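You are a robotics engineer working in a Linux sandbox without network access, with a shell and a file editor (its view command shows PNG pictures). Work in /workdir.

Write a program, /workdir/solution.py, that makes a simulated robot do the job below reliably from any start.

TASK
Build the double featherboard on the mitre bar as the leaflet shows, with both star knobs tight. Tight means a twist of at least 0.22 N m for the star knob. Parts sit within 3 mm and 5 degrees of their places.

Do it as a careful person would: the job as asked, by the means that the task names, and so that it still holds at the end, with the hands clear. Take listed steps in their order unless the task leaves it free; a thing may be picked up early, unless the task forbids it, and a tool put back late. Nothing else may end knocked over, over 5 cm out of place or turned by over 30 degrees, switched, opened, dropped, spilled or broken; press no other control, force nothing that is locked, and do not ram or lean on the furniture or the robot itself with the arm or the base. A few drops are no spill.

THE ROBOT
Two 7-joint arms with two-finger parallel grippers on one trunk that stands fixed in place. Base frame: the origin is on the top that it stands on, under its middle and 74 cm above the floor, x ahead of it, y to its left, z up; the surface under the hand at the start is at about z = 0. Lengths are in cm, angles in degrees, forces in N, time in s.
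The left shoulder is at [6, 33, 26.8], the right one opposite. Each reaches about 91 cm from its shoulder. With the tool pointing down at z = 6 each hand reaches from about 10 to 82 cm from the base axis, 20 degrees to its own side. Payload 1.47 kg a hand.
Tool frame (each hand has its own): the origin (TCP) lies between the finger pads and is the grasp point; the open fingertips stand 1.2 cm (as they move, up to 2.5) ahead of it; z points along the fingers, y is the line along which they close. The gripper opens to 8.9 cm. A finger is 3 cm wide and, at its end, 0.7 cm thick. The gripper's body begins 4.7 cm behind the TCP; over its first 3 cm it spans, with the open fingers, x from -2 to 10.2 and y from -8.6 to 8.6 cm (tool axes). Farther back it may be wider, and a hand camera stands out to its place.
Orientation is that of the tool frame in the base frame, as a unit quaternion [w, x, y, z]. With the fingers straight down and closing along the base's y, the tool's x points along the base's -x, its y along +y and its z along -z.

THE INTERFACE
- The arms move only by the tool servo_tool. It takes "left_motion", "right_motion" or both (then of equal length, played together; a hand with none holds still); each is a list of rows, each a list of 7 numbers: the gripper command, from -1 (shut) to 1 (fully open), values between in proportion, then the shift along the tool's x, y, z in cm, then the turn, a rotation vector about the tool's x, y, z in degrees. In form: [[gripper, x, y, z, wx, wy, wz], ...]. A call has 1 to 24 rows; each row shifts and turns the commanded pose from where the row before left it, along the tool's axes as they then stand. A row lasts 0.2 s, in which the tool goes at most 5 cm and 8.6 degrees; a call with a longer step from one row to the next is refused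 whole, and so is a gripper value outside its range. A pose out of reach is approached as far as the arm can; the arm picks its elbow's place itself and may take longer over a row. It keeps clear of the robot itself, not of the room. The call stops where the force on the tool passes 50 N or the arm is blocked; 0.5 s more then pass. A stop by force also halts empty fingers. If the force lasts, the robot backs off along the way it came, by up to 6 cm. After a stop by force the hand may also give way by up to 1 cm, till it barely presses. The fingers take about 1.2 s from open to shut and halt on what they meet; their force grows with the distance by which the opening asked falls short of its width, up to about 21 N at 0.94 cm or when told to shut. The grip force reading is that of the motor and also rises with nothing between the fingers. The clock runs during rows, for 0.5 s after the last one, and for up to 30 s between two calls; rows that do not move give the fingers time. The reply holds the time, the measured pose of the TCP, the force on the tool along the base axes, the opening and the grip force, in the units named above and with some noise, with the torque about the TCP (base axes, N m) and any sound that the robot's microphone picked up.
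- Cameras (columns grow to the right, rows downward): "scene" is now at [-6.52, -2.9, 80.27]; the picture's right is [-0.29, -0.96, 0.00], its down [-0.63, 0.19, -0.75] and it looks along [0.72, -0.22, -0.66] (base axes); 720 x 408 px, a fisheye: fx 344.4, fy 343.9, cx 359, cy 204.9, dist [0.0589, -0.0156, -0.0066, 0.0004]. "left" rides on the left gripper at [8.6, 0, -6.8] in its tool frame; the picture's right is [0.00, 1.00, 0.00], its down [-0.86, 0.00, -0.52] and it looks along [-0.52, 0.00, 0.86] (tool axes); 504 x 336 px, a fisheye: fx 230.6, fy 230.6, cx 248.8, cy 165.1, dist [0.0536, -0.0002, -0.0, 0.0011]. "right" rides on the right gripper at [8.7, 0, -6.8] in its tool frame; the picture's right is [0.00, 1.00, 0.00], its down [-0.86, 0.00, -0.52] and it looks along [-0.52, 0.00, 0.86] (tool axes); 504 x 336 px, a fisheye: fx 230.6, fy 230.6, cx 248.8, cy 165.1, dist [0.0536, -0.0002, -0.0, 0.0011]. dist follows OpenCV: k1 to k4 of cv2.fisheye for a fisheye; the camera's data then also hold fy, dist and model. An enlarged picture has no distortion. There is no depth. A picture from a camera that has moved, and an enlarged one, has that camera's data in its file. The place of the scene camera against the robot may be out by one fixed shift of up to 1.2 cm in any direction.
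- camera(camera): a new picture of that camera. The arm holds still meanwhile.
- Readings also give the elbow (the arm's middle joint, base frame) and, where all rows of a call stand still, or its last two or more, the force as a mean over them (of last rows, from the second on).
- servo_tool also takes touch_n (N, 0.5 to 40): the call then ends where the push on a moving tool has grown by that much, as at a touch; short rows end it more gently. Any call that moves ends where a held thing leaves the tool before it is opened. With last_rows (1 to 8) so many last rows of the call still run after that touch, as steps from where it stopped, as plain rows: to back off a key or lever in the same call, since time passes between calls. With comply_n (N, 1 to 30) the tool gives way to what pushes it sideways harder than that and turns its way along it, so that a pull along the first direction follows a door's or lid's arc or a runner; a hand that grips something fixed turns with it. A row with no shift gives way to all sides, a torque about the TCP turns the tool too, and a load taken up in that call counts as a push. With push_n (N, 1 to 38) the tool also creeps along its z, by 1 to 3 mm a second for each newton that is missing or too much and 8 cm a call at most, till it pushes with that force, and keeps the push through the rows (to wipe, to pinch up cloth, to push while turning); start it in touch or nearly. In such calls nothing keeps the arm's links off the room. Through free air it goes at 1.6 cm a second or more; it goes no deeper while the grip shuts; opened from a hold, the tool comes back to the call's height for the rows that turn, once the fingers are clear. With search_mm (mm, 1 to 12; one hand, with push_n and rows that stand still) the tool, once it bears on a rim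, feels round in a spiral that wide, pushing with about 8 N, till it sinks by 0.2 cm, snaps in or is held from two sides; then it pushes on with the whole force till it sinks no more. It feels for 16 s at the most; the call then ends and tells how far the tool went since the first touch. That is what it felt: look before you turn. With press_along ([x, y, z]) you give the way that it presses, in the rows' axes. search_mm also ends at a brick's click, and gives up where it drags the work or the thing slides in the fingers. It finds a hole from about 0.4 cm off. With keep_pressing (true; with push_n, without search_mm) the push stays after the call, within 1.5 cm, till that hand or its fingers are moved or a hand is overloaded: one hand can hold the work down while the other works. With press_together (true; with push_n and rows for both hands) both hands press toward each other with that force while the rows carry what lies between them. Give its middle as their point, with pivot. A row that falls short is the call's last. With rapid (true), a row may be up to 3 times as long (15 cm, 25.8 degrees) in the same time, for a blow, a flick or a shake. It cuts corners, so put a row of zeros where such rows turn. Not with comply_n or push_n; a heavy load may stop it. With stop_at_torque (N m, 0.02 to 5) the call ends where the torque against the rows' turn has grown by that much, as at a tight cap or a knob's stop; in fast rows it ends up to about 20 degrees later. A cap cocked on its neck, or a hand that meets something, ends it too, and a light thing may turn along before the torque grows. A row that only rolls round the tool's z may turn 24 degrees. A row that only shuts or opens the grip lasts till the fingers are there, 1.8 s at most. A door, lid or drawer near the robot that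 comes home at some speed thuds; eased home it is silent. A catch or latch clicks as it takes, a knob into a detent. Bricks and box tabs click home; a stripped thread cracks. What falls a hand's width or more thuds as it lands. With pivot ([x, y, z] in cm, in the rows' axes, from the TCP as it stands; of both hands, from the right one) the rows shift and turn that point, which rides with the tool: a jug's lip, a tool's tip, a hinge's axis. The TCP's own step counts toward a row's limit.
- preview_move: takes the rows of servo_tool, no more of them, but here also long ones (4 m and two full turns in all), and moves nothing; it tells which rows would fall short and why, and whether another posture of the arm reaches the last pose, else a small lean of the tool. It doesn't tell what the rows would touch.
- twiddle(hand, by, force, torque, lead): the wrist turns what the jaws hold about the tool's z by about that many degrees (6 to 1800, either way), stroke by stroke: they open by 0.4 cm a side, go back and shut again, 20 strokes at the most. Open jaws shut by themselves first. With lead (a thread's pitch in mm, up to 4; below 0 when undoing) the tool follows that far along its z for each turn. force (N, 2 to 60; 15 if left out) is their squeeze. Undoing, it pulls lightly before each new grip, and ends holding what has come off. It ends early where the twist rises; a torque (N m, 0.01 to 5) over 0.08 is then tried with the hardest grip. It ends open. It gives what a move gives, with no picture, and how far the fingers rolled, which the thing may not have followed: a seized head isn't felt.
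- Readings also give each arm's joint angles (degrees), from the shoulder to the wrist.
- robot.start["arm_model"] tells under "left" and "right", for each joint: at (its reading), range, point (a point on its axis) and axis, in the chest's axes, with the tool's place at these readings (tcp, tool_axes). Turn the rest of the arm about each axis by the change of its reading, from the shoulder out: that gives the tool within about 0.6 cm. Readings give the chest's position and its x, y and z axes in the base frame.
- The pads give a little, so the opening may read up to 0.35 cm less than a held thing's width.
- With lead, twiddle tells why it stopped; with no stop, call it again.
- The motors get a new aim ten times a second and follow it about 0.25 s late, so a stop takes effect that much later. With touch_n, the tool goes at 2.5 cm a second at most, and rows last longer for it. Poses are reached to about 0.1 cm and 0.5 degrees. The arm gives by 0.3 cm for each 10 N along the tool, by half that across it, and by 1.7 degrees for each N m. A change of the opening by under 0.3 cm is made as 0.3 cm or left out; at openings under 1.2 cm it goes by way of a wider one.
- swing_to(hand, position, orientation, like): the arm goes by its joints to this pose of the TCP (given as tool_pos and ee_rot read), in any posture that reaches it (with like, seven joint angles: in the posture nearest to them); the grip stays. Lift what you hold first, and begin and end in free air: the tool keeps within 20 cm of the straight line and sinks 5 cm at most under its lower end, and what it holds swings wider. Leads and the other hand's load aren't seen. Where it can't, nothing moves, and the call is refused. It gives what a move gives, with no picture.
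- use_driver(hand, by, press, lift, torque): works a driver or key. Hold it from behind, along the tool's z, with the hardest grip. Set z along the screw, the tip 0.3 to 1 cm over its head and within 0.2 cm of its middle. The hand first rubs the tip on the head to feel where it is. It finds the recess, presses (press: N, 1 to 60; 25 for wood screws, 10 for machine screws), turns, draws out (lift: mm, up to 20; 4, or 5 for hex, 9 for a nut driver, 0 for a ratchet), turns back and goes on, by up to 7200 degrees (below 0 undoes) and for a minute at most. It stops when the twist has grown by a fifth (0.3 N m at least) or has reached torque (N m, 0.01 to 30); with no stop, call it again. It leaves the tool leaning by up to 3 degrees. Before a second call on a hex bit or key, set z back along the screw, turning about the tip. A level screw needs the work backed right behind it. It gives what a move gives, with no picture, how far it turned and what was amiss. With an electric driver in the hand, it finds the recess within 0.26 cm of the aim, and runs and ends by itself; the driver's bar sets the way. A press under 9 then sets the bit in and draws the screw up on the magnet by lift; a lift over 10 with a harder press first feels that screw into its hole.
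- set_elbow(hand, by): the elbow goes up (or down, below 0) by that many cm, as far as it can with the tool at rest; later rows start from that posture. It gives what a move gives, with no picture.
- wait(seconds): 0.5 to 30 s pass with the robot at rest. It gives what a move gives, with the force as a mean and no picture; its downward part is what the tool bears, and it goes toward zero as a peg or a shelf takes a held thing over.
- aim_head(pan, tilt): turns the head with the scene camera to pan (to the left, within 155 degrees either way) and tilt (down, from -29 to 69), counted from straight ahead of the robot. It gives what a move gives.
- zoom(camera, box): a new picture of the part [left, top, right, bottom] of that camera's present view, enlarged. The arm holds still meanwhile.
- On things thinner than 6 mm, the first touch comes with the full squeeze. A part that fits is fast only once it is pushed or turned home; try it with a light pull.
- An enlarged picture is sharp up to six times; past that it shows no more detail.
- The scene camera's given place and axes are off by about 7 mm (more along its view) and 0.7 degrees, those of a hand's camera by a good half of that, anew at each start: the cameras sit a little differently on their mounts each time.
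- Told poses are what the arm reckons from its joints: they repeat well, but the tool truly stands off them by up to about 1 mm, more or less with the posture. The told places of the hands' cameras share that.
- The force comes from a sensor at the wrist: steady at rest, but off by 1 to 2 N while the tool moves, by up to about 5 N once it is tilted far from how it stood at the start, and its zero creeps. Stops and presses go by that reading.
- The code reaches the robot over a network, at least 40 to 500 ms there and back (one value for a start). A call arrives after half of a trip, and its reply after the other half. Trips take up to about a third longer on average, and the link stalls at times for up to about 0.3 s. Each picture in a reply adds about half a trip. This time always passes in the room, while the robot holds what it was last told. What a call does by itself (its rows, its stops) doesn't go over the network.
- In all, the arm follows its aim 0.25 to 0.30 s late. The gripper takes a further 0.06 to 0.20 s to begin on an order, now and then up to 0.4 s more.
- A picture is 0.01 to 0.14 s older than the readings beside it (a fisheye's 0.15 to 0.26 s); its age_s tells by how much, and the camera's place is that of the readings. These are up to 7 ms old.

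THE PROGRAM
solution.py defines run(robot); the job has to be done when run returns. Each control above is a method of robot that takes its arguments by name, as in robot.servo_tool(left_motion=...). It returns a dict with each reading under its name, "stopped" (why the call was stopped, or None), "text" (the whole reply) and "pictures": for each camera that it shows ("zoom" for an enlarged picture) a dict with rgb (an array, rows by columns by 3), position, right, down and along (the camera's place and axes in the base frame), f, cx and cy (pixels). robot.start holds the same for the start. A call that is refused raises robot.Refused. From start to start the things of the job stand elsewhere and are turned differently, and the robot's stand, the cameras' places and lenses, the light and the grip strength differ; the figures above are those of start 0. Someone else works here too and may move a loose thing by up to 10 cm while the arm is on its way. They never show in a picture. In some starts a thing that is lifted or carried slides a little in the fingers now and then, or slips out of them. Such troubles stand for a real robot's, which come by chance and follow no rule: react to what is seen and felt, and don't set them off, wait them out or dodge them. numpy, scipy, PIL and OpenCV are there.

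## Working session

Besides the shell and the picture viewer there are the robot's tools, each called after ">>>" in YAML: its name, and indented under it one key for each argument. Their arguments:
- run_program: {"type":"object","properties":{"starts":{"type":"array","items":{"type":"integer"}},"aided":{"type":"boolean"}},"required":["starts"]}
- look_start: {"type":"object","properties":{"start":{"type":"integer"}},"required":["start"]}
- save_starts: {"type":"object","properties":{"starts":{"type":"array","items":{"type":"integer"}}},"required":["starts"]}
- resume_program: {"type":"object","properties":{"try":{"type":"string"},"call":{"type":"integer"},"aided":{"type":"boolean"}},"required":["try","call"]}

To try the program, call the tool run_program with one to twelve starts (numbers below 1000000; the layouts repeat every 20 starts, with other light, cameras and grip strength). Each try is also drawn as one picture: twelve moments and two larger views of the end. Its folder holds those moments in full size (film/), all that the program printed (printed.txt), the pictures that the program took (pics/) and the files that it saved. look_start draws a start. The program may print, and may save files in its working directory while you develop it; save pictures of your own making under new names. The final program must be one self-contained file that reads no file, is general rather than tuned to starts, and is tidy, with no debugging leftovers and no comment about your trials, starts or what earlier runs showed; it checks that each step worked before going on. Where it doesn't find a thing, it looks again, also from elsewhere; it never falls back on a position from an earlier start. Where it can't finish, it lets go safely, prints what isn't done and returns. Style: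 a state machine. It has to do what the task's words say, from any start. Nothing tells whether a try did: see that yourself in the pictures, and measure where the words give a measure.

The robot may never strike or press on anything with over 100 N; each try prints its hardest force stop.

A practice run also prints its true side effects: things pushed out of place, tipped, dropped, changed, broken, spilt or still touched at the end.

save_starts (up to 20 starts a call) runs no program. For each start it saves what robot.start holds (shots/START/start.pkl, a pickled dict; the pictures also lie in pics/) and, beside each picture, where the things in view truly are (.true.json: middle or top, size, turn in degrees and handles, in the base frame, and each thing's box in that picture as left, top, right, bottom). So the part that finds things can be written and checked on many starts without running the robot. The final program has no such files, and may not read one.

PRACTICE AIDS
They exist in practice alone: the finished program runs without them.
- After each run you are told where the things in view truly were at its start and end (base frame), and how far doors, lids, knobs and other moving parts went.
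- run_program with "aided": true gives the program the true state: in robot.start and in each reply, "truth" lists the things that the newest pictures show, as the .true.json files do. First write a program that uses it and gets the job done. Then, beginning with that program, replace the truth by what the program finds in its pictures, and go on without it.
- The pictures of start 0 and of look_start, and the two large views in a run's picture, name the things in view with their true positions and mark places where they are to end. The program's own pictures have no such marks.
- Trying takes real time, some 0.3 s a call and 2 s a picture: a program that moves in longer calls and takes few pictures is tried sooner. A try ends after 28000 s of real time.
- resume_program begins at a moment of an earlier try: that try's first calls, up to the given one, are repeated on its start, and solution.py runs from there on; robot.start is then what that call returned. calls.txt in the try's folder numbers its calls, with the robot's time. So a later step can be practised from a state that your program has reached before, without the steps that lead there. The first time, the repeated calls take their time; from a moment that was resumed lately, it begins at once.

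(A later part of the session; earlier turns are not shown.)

```bash
cd /workdir; ls; ls runs | tail -20; wc -l src/*
```

```text
__pycache__
dev
old
pics
runs
shots
solution.py
src
start0
035_start5225
036_start0
037_start6300
037_start6303
037_start6305
037_start6308
037_start6309
037_start6310
037_start6311
037_start6314
037_start6316
037_start6317
038_start6317
039_start118
039_start5201
039_start6317
040_start109
040_start5203
040_start5214
040_start6317
  107 src/1_geometry.py
  243 src/2_shapes.py
  418 src/3_vision.py
  236 src/4_arm.py
  197 src/5_bench.py
  505 src/6_job.py
 1706 total
```

```bash
cd /workdir; cat src/6_job.py
```

```text
# ---------------------------------------------------------------- the job

THREAD_PITCH_MM = 1.25
KNOB_TORQUE = 0.35
LEAST_KNOB_TURN = 1400
MAX_RETRIES = 14
MAX_BUMPS = 2
MAX_SWING = 28.0
ARM_ERROR = 0.4     # how far a hand may stand off its readings, from one posture to the next
CALIBRATION_VIEWS = ((-55, 3, 5), (40, -4, -5), (100, 4, -4), (155, -3, 5), (0, 4, 5), (0, -3, -6))
SEARCH_VIEWS = ((7, 26), (12, 9), (-6, 9), (-6, -9), (12, -9), (7, -26))
FEELING_OFFSETS = [(0, 0, 0)] * 2 + [0.2 * level(0, 0, 0, yaw)[:3, 1] for yaw in (0, 180, 60, 240, 120, 300)]


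class Job:
    """The state machine: each state is a method that returns the next one."""

    def __init__(self, robot):
        self.setbacks = (Setback, robot.Refused, ValueError, cv2.error)     # the last two: a fit broke down
        self.arms = [Arm(robot, "left"), Arm(robot, "right")]
        self.head = Head(robot)
        self.bench = Bench()
        self.retries = 0                # since the last part was fitted
        self.arm = None                 # the arm at work
        self.studs_seen_by = None       # the arm that has measured them since they were last touched
        self.part = None                # the part being fetched or held
        self.grip = None                # its pose in the tool's frame
        self.sight_error = np.zeros(3)  # what the hand's camera adds to that pose
        self.hanging_force = 0.0        # what the wrist reads while it hangs free
        self.misses = 0                 # times it came down on the studs' tips
        self.lifted = False             # it has left the spot where it lay
        self.home = False               # it was felt to be seated, or tight
        self.turned = 0.0               # how far a knob has been screwed on

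    def run(self):
        state = self.find_bar
        while state:
            try:
                state = state()
            except self.setbacks as setback:
                state = self.retry(self.recover, setback)

    def retry(self, state, reason):
        print(reason)
        self.retries += 1
        hopeless = self.retries > MAX_RETRIES or sum(arm.bumps for arm in self.arms) > MAX_BUMPS
        return self.give_up if hopeless else state

    @property
    def step(self):
        return self.bench.todo[0]

    @property
    def kind(self):
        return self.step.kind

    # ---- helpers

    def park(self, arm):
        """Takes a hand out of the way, its camera turned away from the other hand."""
        x, y = self.bench.bar[:2, 3]
        arm.travel(pointing_down((max(x + 7, 35), y + PARKING * arm.outward, 24), -90 * arm.outward))

    def use(self, arm):
        self.park(next(other for other in self.arms if other is not arm))
        self.arm = arm

    def use_arm_near(self, place):
        side = place[1, 3] - self.bench.bar[1, 3]
        self.use(self.arms[0 if side > 8 or (side > -8 and place[1, 3] > 6) else 1])

    def stand_over_bar(self, turn=0):
        arm = self.arm
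        yaw = self.bench.work_yaw(arm) + turn * arm.outward
        arm.jaws(FULL_OPENING)
        arm.travel(pointing_down((*arm.bar[:2, 3], CLEAR_Z + 1), yaw))

    def measure_studs(self):
        """Renews this arm's idea of the bar's pose from the studs that have no knob yet."""
        capped = [step.y for step in self.bench.fitted if step.kind is KNOB]
        for turn in (0, 50, 100):
            self.stand_over_bar(turn)
            if self.sees_studs([y for y in STUDS if y not in capped]):
                self.studs_seen_by = self.arm
                return
        raise Setback("the studs are not where they were")

    def sees_studs(self, studs):
        """Looks for these studs' tips and, if they show, moves the arm's idea of the bar to suit."""
        arm, tips = self.arm, stud_tips(self.step.seat + 1.0, studs)
        view = arm.look(apply(arm.bar, tips.top[:, :3]), 1.6)
        seen = best_fit(view, tips, arm.bar, (0.15, 0.15, 0, 0, 0, 0.6 if len(studs) > 1 else 0), ARM_ERROR)
        if seen.match > 0.45:
            arm.bar = seen.place
        return seen.match > 0.45

    def descend(self, grasp):
        """Brings the open fingers close over a part, feeling for anything in their way."""
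        arm = self.arm
        if apart(arm.aim, grasp.near) > 1 or angle_between(arm.aim, grasp.tool) > 8:
            arm.travel(grasp.over)
        arm.jaws(grasp.opening)
        if arm.aim[2, 3] > max(grasp.near[2, 3], CLEAR_Z) + 1:
            arm.go(at_height(grasp.near, max(grasp.near[2, 3], CLEAR_Z)))
        if arm.move(grasp.near, 2.5, touch_n=6.0):
            self.bench.failed_grasps.append(grasp)
            raise Setback(f"something is in the way to the {self.kind.name}")

    def check_hold(self):
        if not self.arm.holds(self.kind):
            raise Setback(f"the {self.kind.name} slipped in the fingers or out of them")

    def held(self):
        return self.arm.tool @ self.grip

    def look_in_hand(self, way, slack):
        """The part's pose in the tool's frame as the hand's camera sees it, or None."""
        arm = self.arm
        view = arm.look(apply(self.held(), self.kind.hull), 0.8)
        self.check_hold()
        view.pose = arm.camera @ arm.mount
        seen = held_place(view, self.kind, shifted(self.grip, self.sight_error), way, slack)
        return shifted(seen.place, -self.sight_error) if seen.match > 0.4 else None

    def renew_grip(self):
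        """Looks whether the part has slid down or swung in the fingers."""
        seen = self.look_in_hand(-UP @ self.arm.tool[:3, :3], 0.02)
        if seen is not None:
            self.grip = seen

    def tool_over(self, height):
        """The tool pose that holds the part level over its place, its underside at that height."""
        arm, kind = self.arm, self.kind
        place = at_height(arm.bar @ self.step.place, height) @ pose(FEELING_OFFSETS[self.misses])
        yaw = self.bench.work_yaw(arm) + (120 if kind is KNOB and arm.side == "left" else 0)
        turn = wrapped(yaw - yaw_of(place @ inverse(self.grip)))
        if kind.long:
            turn = kind.period * round(turn / kind.period)
        return place @ level(0, 0, 0, turn) @ inverse(self.grip)

    def convey(self, target, speed):
        """Moves the held part through free air."""
        stopped = self.arm.move(target, speed)
        self.part.place = self.held()
        self.check_hold()
        if stopped:
            raise Setback(f"carrying the {self.kind.name} was stopped: {stopped}")

    def lift_to(self, height, speed):
        rise = height - self.kind.lowest(self.held())
        if rise > 0.1:
            self.convey(shifted(self.arm.aim, rise * UP), speed)

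    def bring_over(self, height, speed):
        for target in self.arm.way_to(self.tool_over(height)):
            self.convey(target, speed)

    def sink_to(self, height, speed, force):
        """Lowers the held part's underside to that height; tells whether it touched on the way."""
        drop = self.held()[2, 3] - height
        touched = self.arm.move(shifted(self.arm.aim, -drop * UP), speed, touch_n=force)
        self.check_hold()
        return bool(touched)

    def on_studs(self):
        place = self.held()
        return (apart(place, self.arm.bar @ self.step.place) < 0.6
                and place[2, 3] < STUD_TIP - min(self.kind.height, 0.45))

    def let_go(self):
        """Opens the fingers a little and draws them off the part."""
        arm = self.arm
        if arm.command < -0.9:
            arm.jaws(arm.opening + 1.2)
        if arm.aim[2, 3] < CLEAR_Z:
            arm.move(arm.aim @ pose((0, 0, -2.5)) if tilt_of(arm.aim) < 150 else arm.aim, 4.0)
            arm.rise(CLEAR_Z + 1, 6.0)

    # ---- states: getting ready

    def find_bar(self):
        """Looks for the mitre bar, with the head turned several ways if need be."""
        box = (12, -32, 52, 32)
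        for pan, tilt in ((0, 62), (20, 60), (-20, 60)):
            self.head.turn(pan, tilt)
            found = sightings(self.head.look(box), BAR, box, [BOARD_TOP], slack=1.0)
            if found:
                x, y = found[0].place[:2, 3]
                self.bench.bar = level(x, y, BOARD_TOP, wrapped(yaw_of(found[0].place), 180))
                return self.calibrate
            for arm in self.arms:
                arm.travel(pointing_down((38, 36 * arm.outward, 30), 90 * arm.outward))
        raise Setback("the mitre bar is not in sight")

    def calibrate(self):
        """Learns how a hand's camera truly sits, from views of the bar from several sides."""
        bench, arm = self.bench, next((arm for arm in self.arms if arm.bar is None), None)
        if arm is None:
            return self.survey
        self.use(arm)
        arm.jaws(FULL_OPENING)
        views, bars, cameras = [], [], []
        for turn, x, y in CALIBRATION_VIEWS:
            arm.travel(pointing_down(apply(at_height(bench.bar, TRAVEL_Z), (x, y, 0)),
                                     bench.work_yaw(arm) + (turn + 7 * self.retries) * arm.outward))
            view = arm.look(apply(bench.bar, BAR.hull), 1.5)
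            found = sightings(view, BAR, box_round(bench.bar, 4), BOARD_TOP + np.array([-1, 0, 1]), 1.0)
            if found:
                place = fit([view], BAR, found[0].place, (0.3, 0.3, 0.3, 0.7, 0.7, 1), (0.2, 0.1))[0]
                views.append(view)
                bars.append(place @ level(0, 0, 0, 0 if place[:3, 1] @ bench.bar[:3, 1] > 0 else 180))
                cameras.append(inverse(arm.tool) @ view.told)
        if len(views) < 5:
            raise Setback("the hand's camera does not see the mitre bar well")
        mount, bar = mount_from(views, bars)
        for view in views:
            view.pose = view.told @ mount
        bar, change = fit(views, BAR, bar, (0.2, 0.2, 0, 0, 0, 0.3), (0.15, 0.08, 0.05), (0.2,) * 6)
        if np.median([outline_match(view, BAR, bar) for view in views]) < 0.6:
            raise Setback("the views of the mitre bar do not agree")
        arm.camera = frame(np.mean(cameras, 0)[:3, :3], np.mean(cameras, 0)[:3, 3])
        arm.mount, arm.bar, bench.bar = mount @ change, bar, bar
        return self.calibrate

    def survey(self):
        """Notes where the loose parts lie, from the head with both arms out of the way."""
        bench = self.bench
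        for arm in self.arms:
            self.park(arm)
        self.head.turn(0, 62)
        if not bench.fitted:
            view = self.head.look(box_round(bench.bar, 14))
            for found in sightings(view, BAR, box_round(bench.bar, 4), [BOARD_TOP], 0.3)[:1]:
                seen = level(*found.place[:3, 3], wrapped(yaw_of(found.place), 180))
                self.head.mount = inverse(view.told) @ bench.bar @ inverse(seen) @ view.pose
        bench.loose = []
        views = [(self.head.look(box), box) for box in bench.halves()]
        for view, box in views:
            bench.add(bench.loose_in(view, {step.kind for step in bench.todo}, box))
        known = [one for one in bench.loose if one.kind is self.kind and one.match > 0.75]
        if len(known) < sum(step.kind is self.kind for step in bench.todo):
            for view, box in views:
                bench.add(bench.loose_in(view, [self.kind], box, fallen=True))
        return self.choose

    # ---- states: fetching a part

    def choose(self):
        """Picks the leaflet's next part, the arm on its side and, of two studs, the farther."""
        bench = self.bench
        known = [one for one in bench.loose if one.kind is self.kind]
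        if not known:
            return self.search
        self.part = likeliest(known, bench.bar)
        pair = [step for step in bench.todo if step.kind is self.kind]
        pair.sort(key=lambda step: -apart(bench.bar @ step.place, self.part.place))
        bench.todo[:len(pair)] = pair
        self.use_arm_near(self.part.place)
        if self.studs_seen_by is not self.arm:
            self.measure_studs()
        return self.approach

    def search(self):
        """Looks with the hands' cameras where the part was last known to be, then all over the board."""
        bench = self.bench
        spots = [bench.last_seen[self.kind]] if self.kind in bench.last_seen else []
        for place in spots + [bench.bar @ pose((x, y, 0)) for x, y in SEARCH_VIEWS]:
            self.use_arm_near(place)
            over = pointing_down((*place[:2, 3], TRAVEL_Z + 3), bench.work_yaw(self.arm) + 20 * self.retries)
            if self.arm.posture(over) is not None:
                self.arm.jaws(FULL_OPENING)
                self.arm.travel(over)
                box = box_round(over, 14)
                found = bench.loose_in(self.arm.look(box_corners(box)), [self.kind], box, fallen=True)
                if found:
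                    bench.add(found)
                    return self.choose
        bench.false_leads = []
        self.retries += 2
        raise Setback(f"no loose {self.kind.name} is in sight")

    def approach(self):
        """Goes over the part and measures it from high up and from close by."""
        arm, kind, part, bench = self.arm, self.kind, self.part, self.bench
        arm.travel(bench.view_of(arm, part))
        arm.jaws(FULL_OPENING)
        found = []
        for margin in (1.5, 12.0):
            box = box_round(part.place, margin)
            far = arm.look(apply(part.place, kind.hull), margin + 1)
            seen = bench.loose_in(far, [kind], box)
            if not seen or seen[0].match < 0.8 or kind in bench.last_seen:
                seen = bench.loose_in(far, [kind], box, fallen=True)
            found = seen or found
            if found and found[0].match > 0.7:
                break
        if not found:
            bench.false_leads.append(replace(part))
            return self.retry(self.survey, f"the {kind.name} is no longer where it was")
        expected = part.place
        part.place = likeliest(found, expected).place
        if apart(part.place, expected) > 2.5:
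            return self.retry(self.choose, f"the {kind.name} has moved")
        self.descend(bench.grasp_for(arm, part))
        seen = close_place(far, arm.look(apply(part.place, kind.hull), 0.8), part)
        if seen.match < 0.4:
            bench.false_leads.append(replace(part))
            return self.retry(self.approach, f"the {kind.name} does not lie as it seemed")
        part.place = seen.place
        return self.grasp

    def grasp(self):
        """Closes the fingers on the part and notes how it looks in them."""
        arm, kind, part = self.arm, self.kind, self.part
        grasp = self.bench.grasp_for(arm, part)
        self.descend(grasp)
        touched = arm.move(grasp.tool, 2.0, touch_n=4.0)
        if not touched or arm.aim[2, 3] < grasp.tool[2, 3] + 0.15:
            arm.jaws(0.0)
        if not arm.holds(kind):
            self.bench.failed_grasps.append(grasp)
            self.let_go()
            return self.retry(self.approach, f"the fingers did not get hold of the {kind.name}")
        self.bench.add_stand(part)
        self.grip, self.sight_error = inverse(arm.tool) @ part.place, np.zeros(3)
        self.lifted, self.home, self.misses, self.turned = True, False, 0, 0.0
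        if tilt_of(part.place) > MAX_TILT:
            return self.retry(self.set_down, f"the {kind.name} has to be stood up")
        seen = self.look_in_hand((1, 0, 0), 0.1)
        if seen is not None:
            self.sight_error = np.clip(seen[:3, 3] - self.grip[:3, 3], -0.06, 0.06) * (1, 0, 1)
            self.grip = shifted(seen, -self.sight_error)
        return self.carry

    def carry(self):
        """Brings the part over the studs; where there is room it stays low, in case it should fall."""
        arm = self.arm
        low_way, height = self.bench.route(self.part, arm.bar @ self.step.place)
        self.convey(shifted(arm.aim, 1.5 * UP), 3.0)
        if np.linalg.norm(low_way) > 3:
            self.lift_to(LOW_CARRY, 6.0)
            self.convey(shifted(arm.aim, low_way), 8.0)
        self.lift_to(height, 8.0)
        self.bring_over(height, 10.0)
        return self.enter

    # ---- states: fitting a part

    def enter(self):
        """Lines the part up as it now sits in the fingers and feels it onto the studs' tips."""
        self.renew_grip()
        if tilt_of(self.grip) < 180 - MAX_SWING:
            raise Setback(f"the {self.kind.name} has swung in the fingers")
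        self.hanging_force = self.arm.value("ft_force")[2]
        self.bring_over(STUD_TIP + 1.0, 3.0)
        touched = self.sink_to(STUD_TIP - 0.8, 0.7, 5.0)
        if self.kind is KNOB:
            return self.start_thread if touched else self.miss
        return self.lower if self.on_studs() else self.miss

    def miss(self):
        """Lifts the part off the tips for another try, a little to one side."""
        self.lift_to(STUD_TIP + 1.5, 3.0)
        if self.misses + 1 == len(FEELING_OFFSETS):
            raise Setback(f"the {self.kind.name} does not go onto the studs")
        self.misses += 1
        return self.sight_stud if self.misses == 1 else self.enter

    def sight_stud(self):
        """Holds the part aside to see a stud from this very posture, on which the arm's errors depend."""
        arm = self.arm
        to_camera = unit(((arm.tool @ arm.camera)[:3, 3] - self.held()[:3, 3]) * (1, 1, 0))
        stud = self.step.y or max(STUDS, key=lambda y: y * arm.bar[:3, 1] @ to_camera)
        self.convey(shifted(arm.aim, 4.0 * (arm.bar[:3, 0] if self.kind.long else -to_camera)), 5.0)
        self.sees_studs([stud])
        return self.enter

    def lower(self):
        """Slides the part down the studs until it or the fingertips meet the stack."""
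        seat = BOARD_TOP + self.step.seat
        for _ in range(3):
            tips = finger_corners(self.arm.tool, self.kind.width)[:, 2].min()
            stop = seat + max(self.held()[2, 3] - tips, 0)
            if self.held()[2, 3] < stop + 0.6 or not self.sink_to(stop + 0.4, 2.5, 8.0):
                self.sink_to(seat - 0.3, 0.4, 3.0)
            if self.held()[2, 3] < stop + 0.3:
                self.home = True
                return self.verify
            self.renew_grip()
        raise Setback(f"the {self.kind.name} sticks on the studs")

    def start_thread(self):
        """Turns the knob into its first thread and tries it with a light pull before letting go."""
        arm = self.arm
        rows = [np.r_[0, 0, 0, -8.0 * self.grip[:3, 2]]] * 24
        arm.servo(rows, push_n=4.0, pivot=self.grip[:3, 3].tolist(), stop_at_torque=0.15)
        arm.aim = start = arm.tool
        for _ in range(8):
            arm.move(shifted(arm.aim, 0.1 * UP), 0.5)
            arm.rest(3)
            self.check_hold()
            if arm.value("ft_force")[2] < self.hanging_force - 2.0:
                arm.move(shifted(arm.aim, -0.1 * UP), 0.5)
                self.part.place = self.held()
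                return self.tighten
            if arm.tool[2, 3] > start[2, 3] + 0.3:
                break
        return self.miss

    def tighten(self):
        """Takes the knob squarely on the stud's axis and screws it down until the twist rises."""
        arm, knob = self.arm, self.part.place
        arm.jaws(KNOB.width + 1.2)
        yaw = yaw_of(arm.aim) + wrapped(yaw_of(knob) + 90 - yaw_of(arm.aim), KNOB.period)
        tool = pointing_down((*(arm.bar @ self.step.place)[:2, 3],
                              knob[2, 3] + KNOB.grip_z + fingertips(KNOB.width)), yaw)
        arm.go(at_height(tool, max(tool[2, 3], arm.aim[2, 3])), 4.0)
        arm.move(tool, 2.0, touch_n=4.0)
        stopped = None
        while not stopped and self.turned < 3 * LEAST_KNOB_TURN:
            stopped = arm.twiddle(by=1080, lead=THREAD_PITCH_MM, torque=KNOB_TORQUE)
            self.turned += max(abs(arm.reading.get("fingers rolled", 0.0)), 0 if stopped else 360)
        if "torque" not in (stopped or ""):
            raise Setback(f"the star knob does not get tight: {stopped or 'it keeps turning'}")
        if self.turned < LEAST_KNOB_TURN:
            arm.twiddle(by=-self.turned - 360, lead=-THREAD_PITCH_MM)
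            self.turned = 0.0
            raise Setback("the star knob binds before it is down")
        self.home = True
        return self.verify

    def verify(self):
        """Lets go and looks from over the bar whether the part lies in its place."""
        arm, kind, bench = self.arm, self.kind, self.bench
        self.let_go()
        self.studs_seen_by = None
        place = arm.bar @ self.step.place
        for turn in (0, 70) if self.home else (0,):
            self.stand_over_bar(turn)
            seen = fitted_place(arm.look(apply(place, kind.hull), 0.8), kind, place, ARM_ERROR * self.home)
            if seen.match > 0.45:
                break
        else:
            self.lifted = False
            bench.note_fall(self.part)
            return self.choose
        if kind is KNOB and not self.home:
            self.part.place = seen.place
            return self.tighten
        print(f"{kind.name} fitted")
        bench.fitted.append(bench.todo.pop(0))
        bench.loose.remove(self.part)
        bench.failed_grasps = []
        self.lifted, self.retries = False, 0
        if not bench.todo:
            return self.finish
        self.measure_studs()
        return self.choose

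    # ---- states: trouble and the end

    def set_down(self):
        """Puts the held part on a free spot of the board, to take it afresh."""
        arm = self.arm
        tool = self.bench.rest_for(arm, self.part, self.grip)
        arm.rise(arm.aim[2, 3] + 2.0, 3.0)
        arm.travel(shifted(tool, 2.5 * UP))
        arm.move(shifted(tool, -0.8 * UP), 1.0, touch_n=3.0)
        self.part.place, self.lifted = self.held(), False
        self.let_go()
        return self.choose

    def recover(self):
        """After a setback: finds out what the hand holds and carries on from there."""
        if self.arm and self.arm.loaded():
            return self.verify if self.on_studs() else self.set_down
        if self.lifted:
            return self.verify
        if self.arm:
            self.let_go()
        return self.survey if all(arm.bar is not None for arm in self.arms) else self.find_bar

    def finish(self):
        self.clear_hands()
        print("the featherboard is built")

    def give_up(self):
        with suppress(*self.setbacks):
            if self.arm and self.arm.loaded() and not self.on_studs():
                self.set_down()
        self.clear_hands()
        print("not done:", ", ".join(step.kind.name for step in self.bench.todo))

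    def clear_hands(self):
        with suppress(*self.setbacks):
            if self.arm:
                if self.arm.loaded():
                    self.arm.move(at_height(self.arm.aim, 3.0), 2.0, touch_n=3.0)
                self.let_go()
                for arm in self.arms:
                    self.park(arm)


def run(robot):
    Job(robot).run()
```

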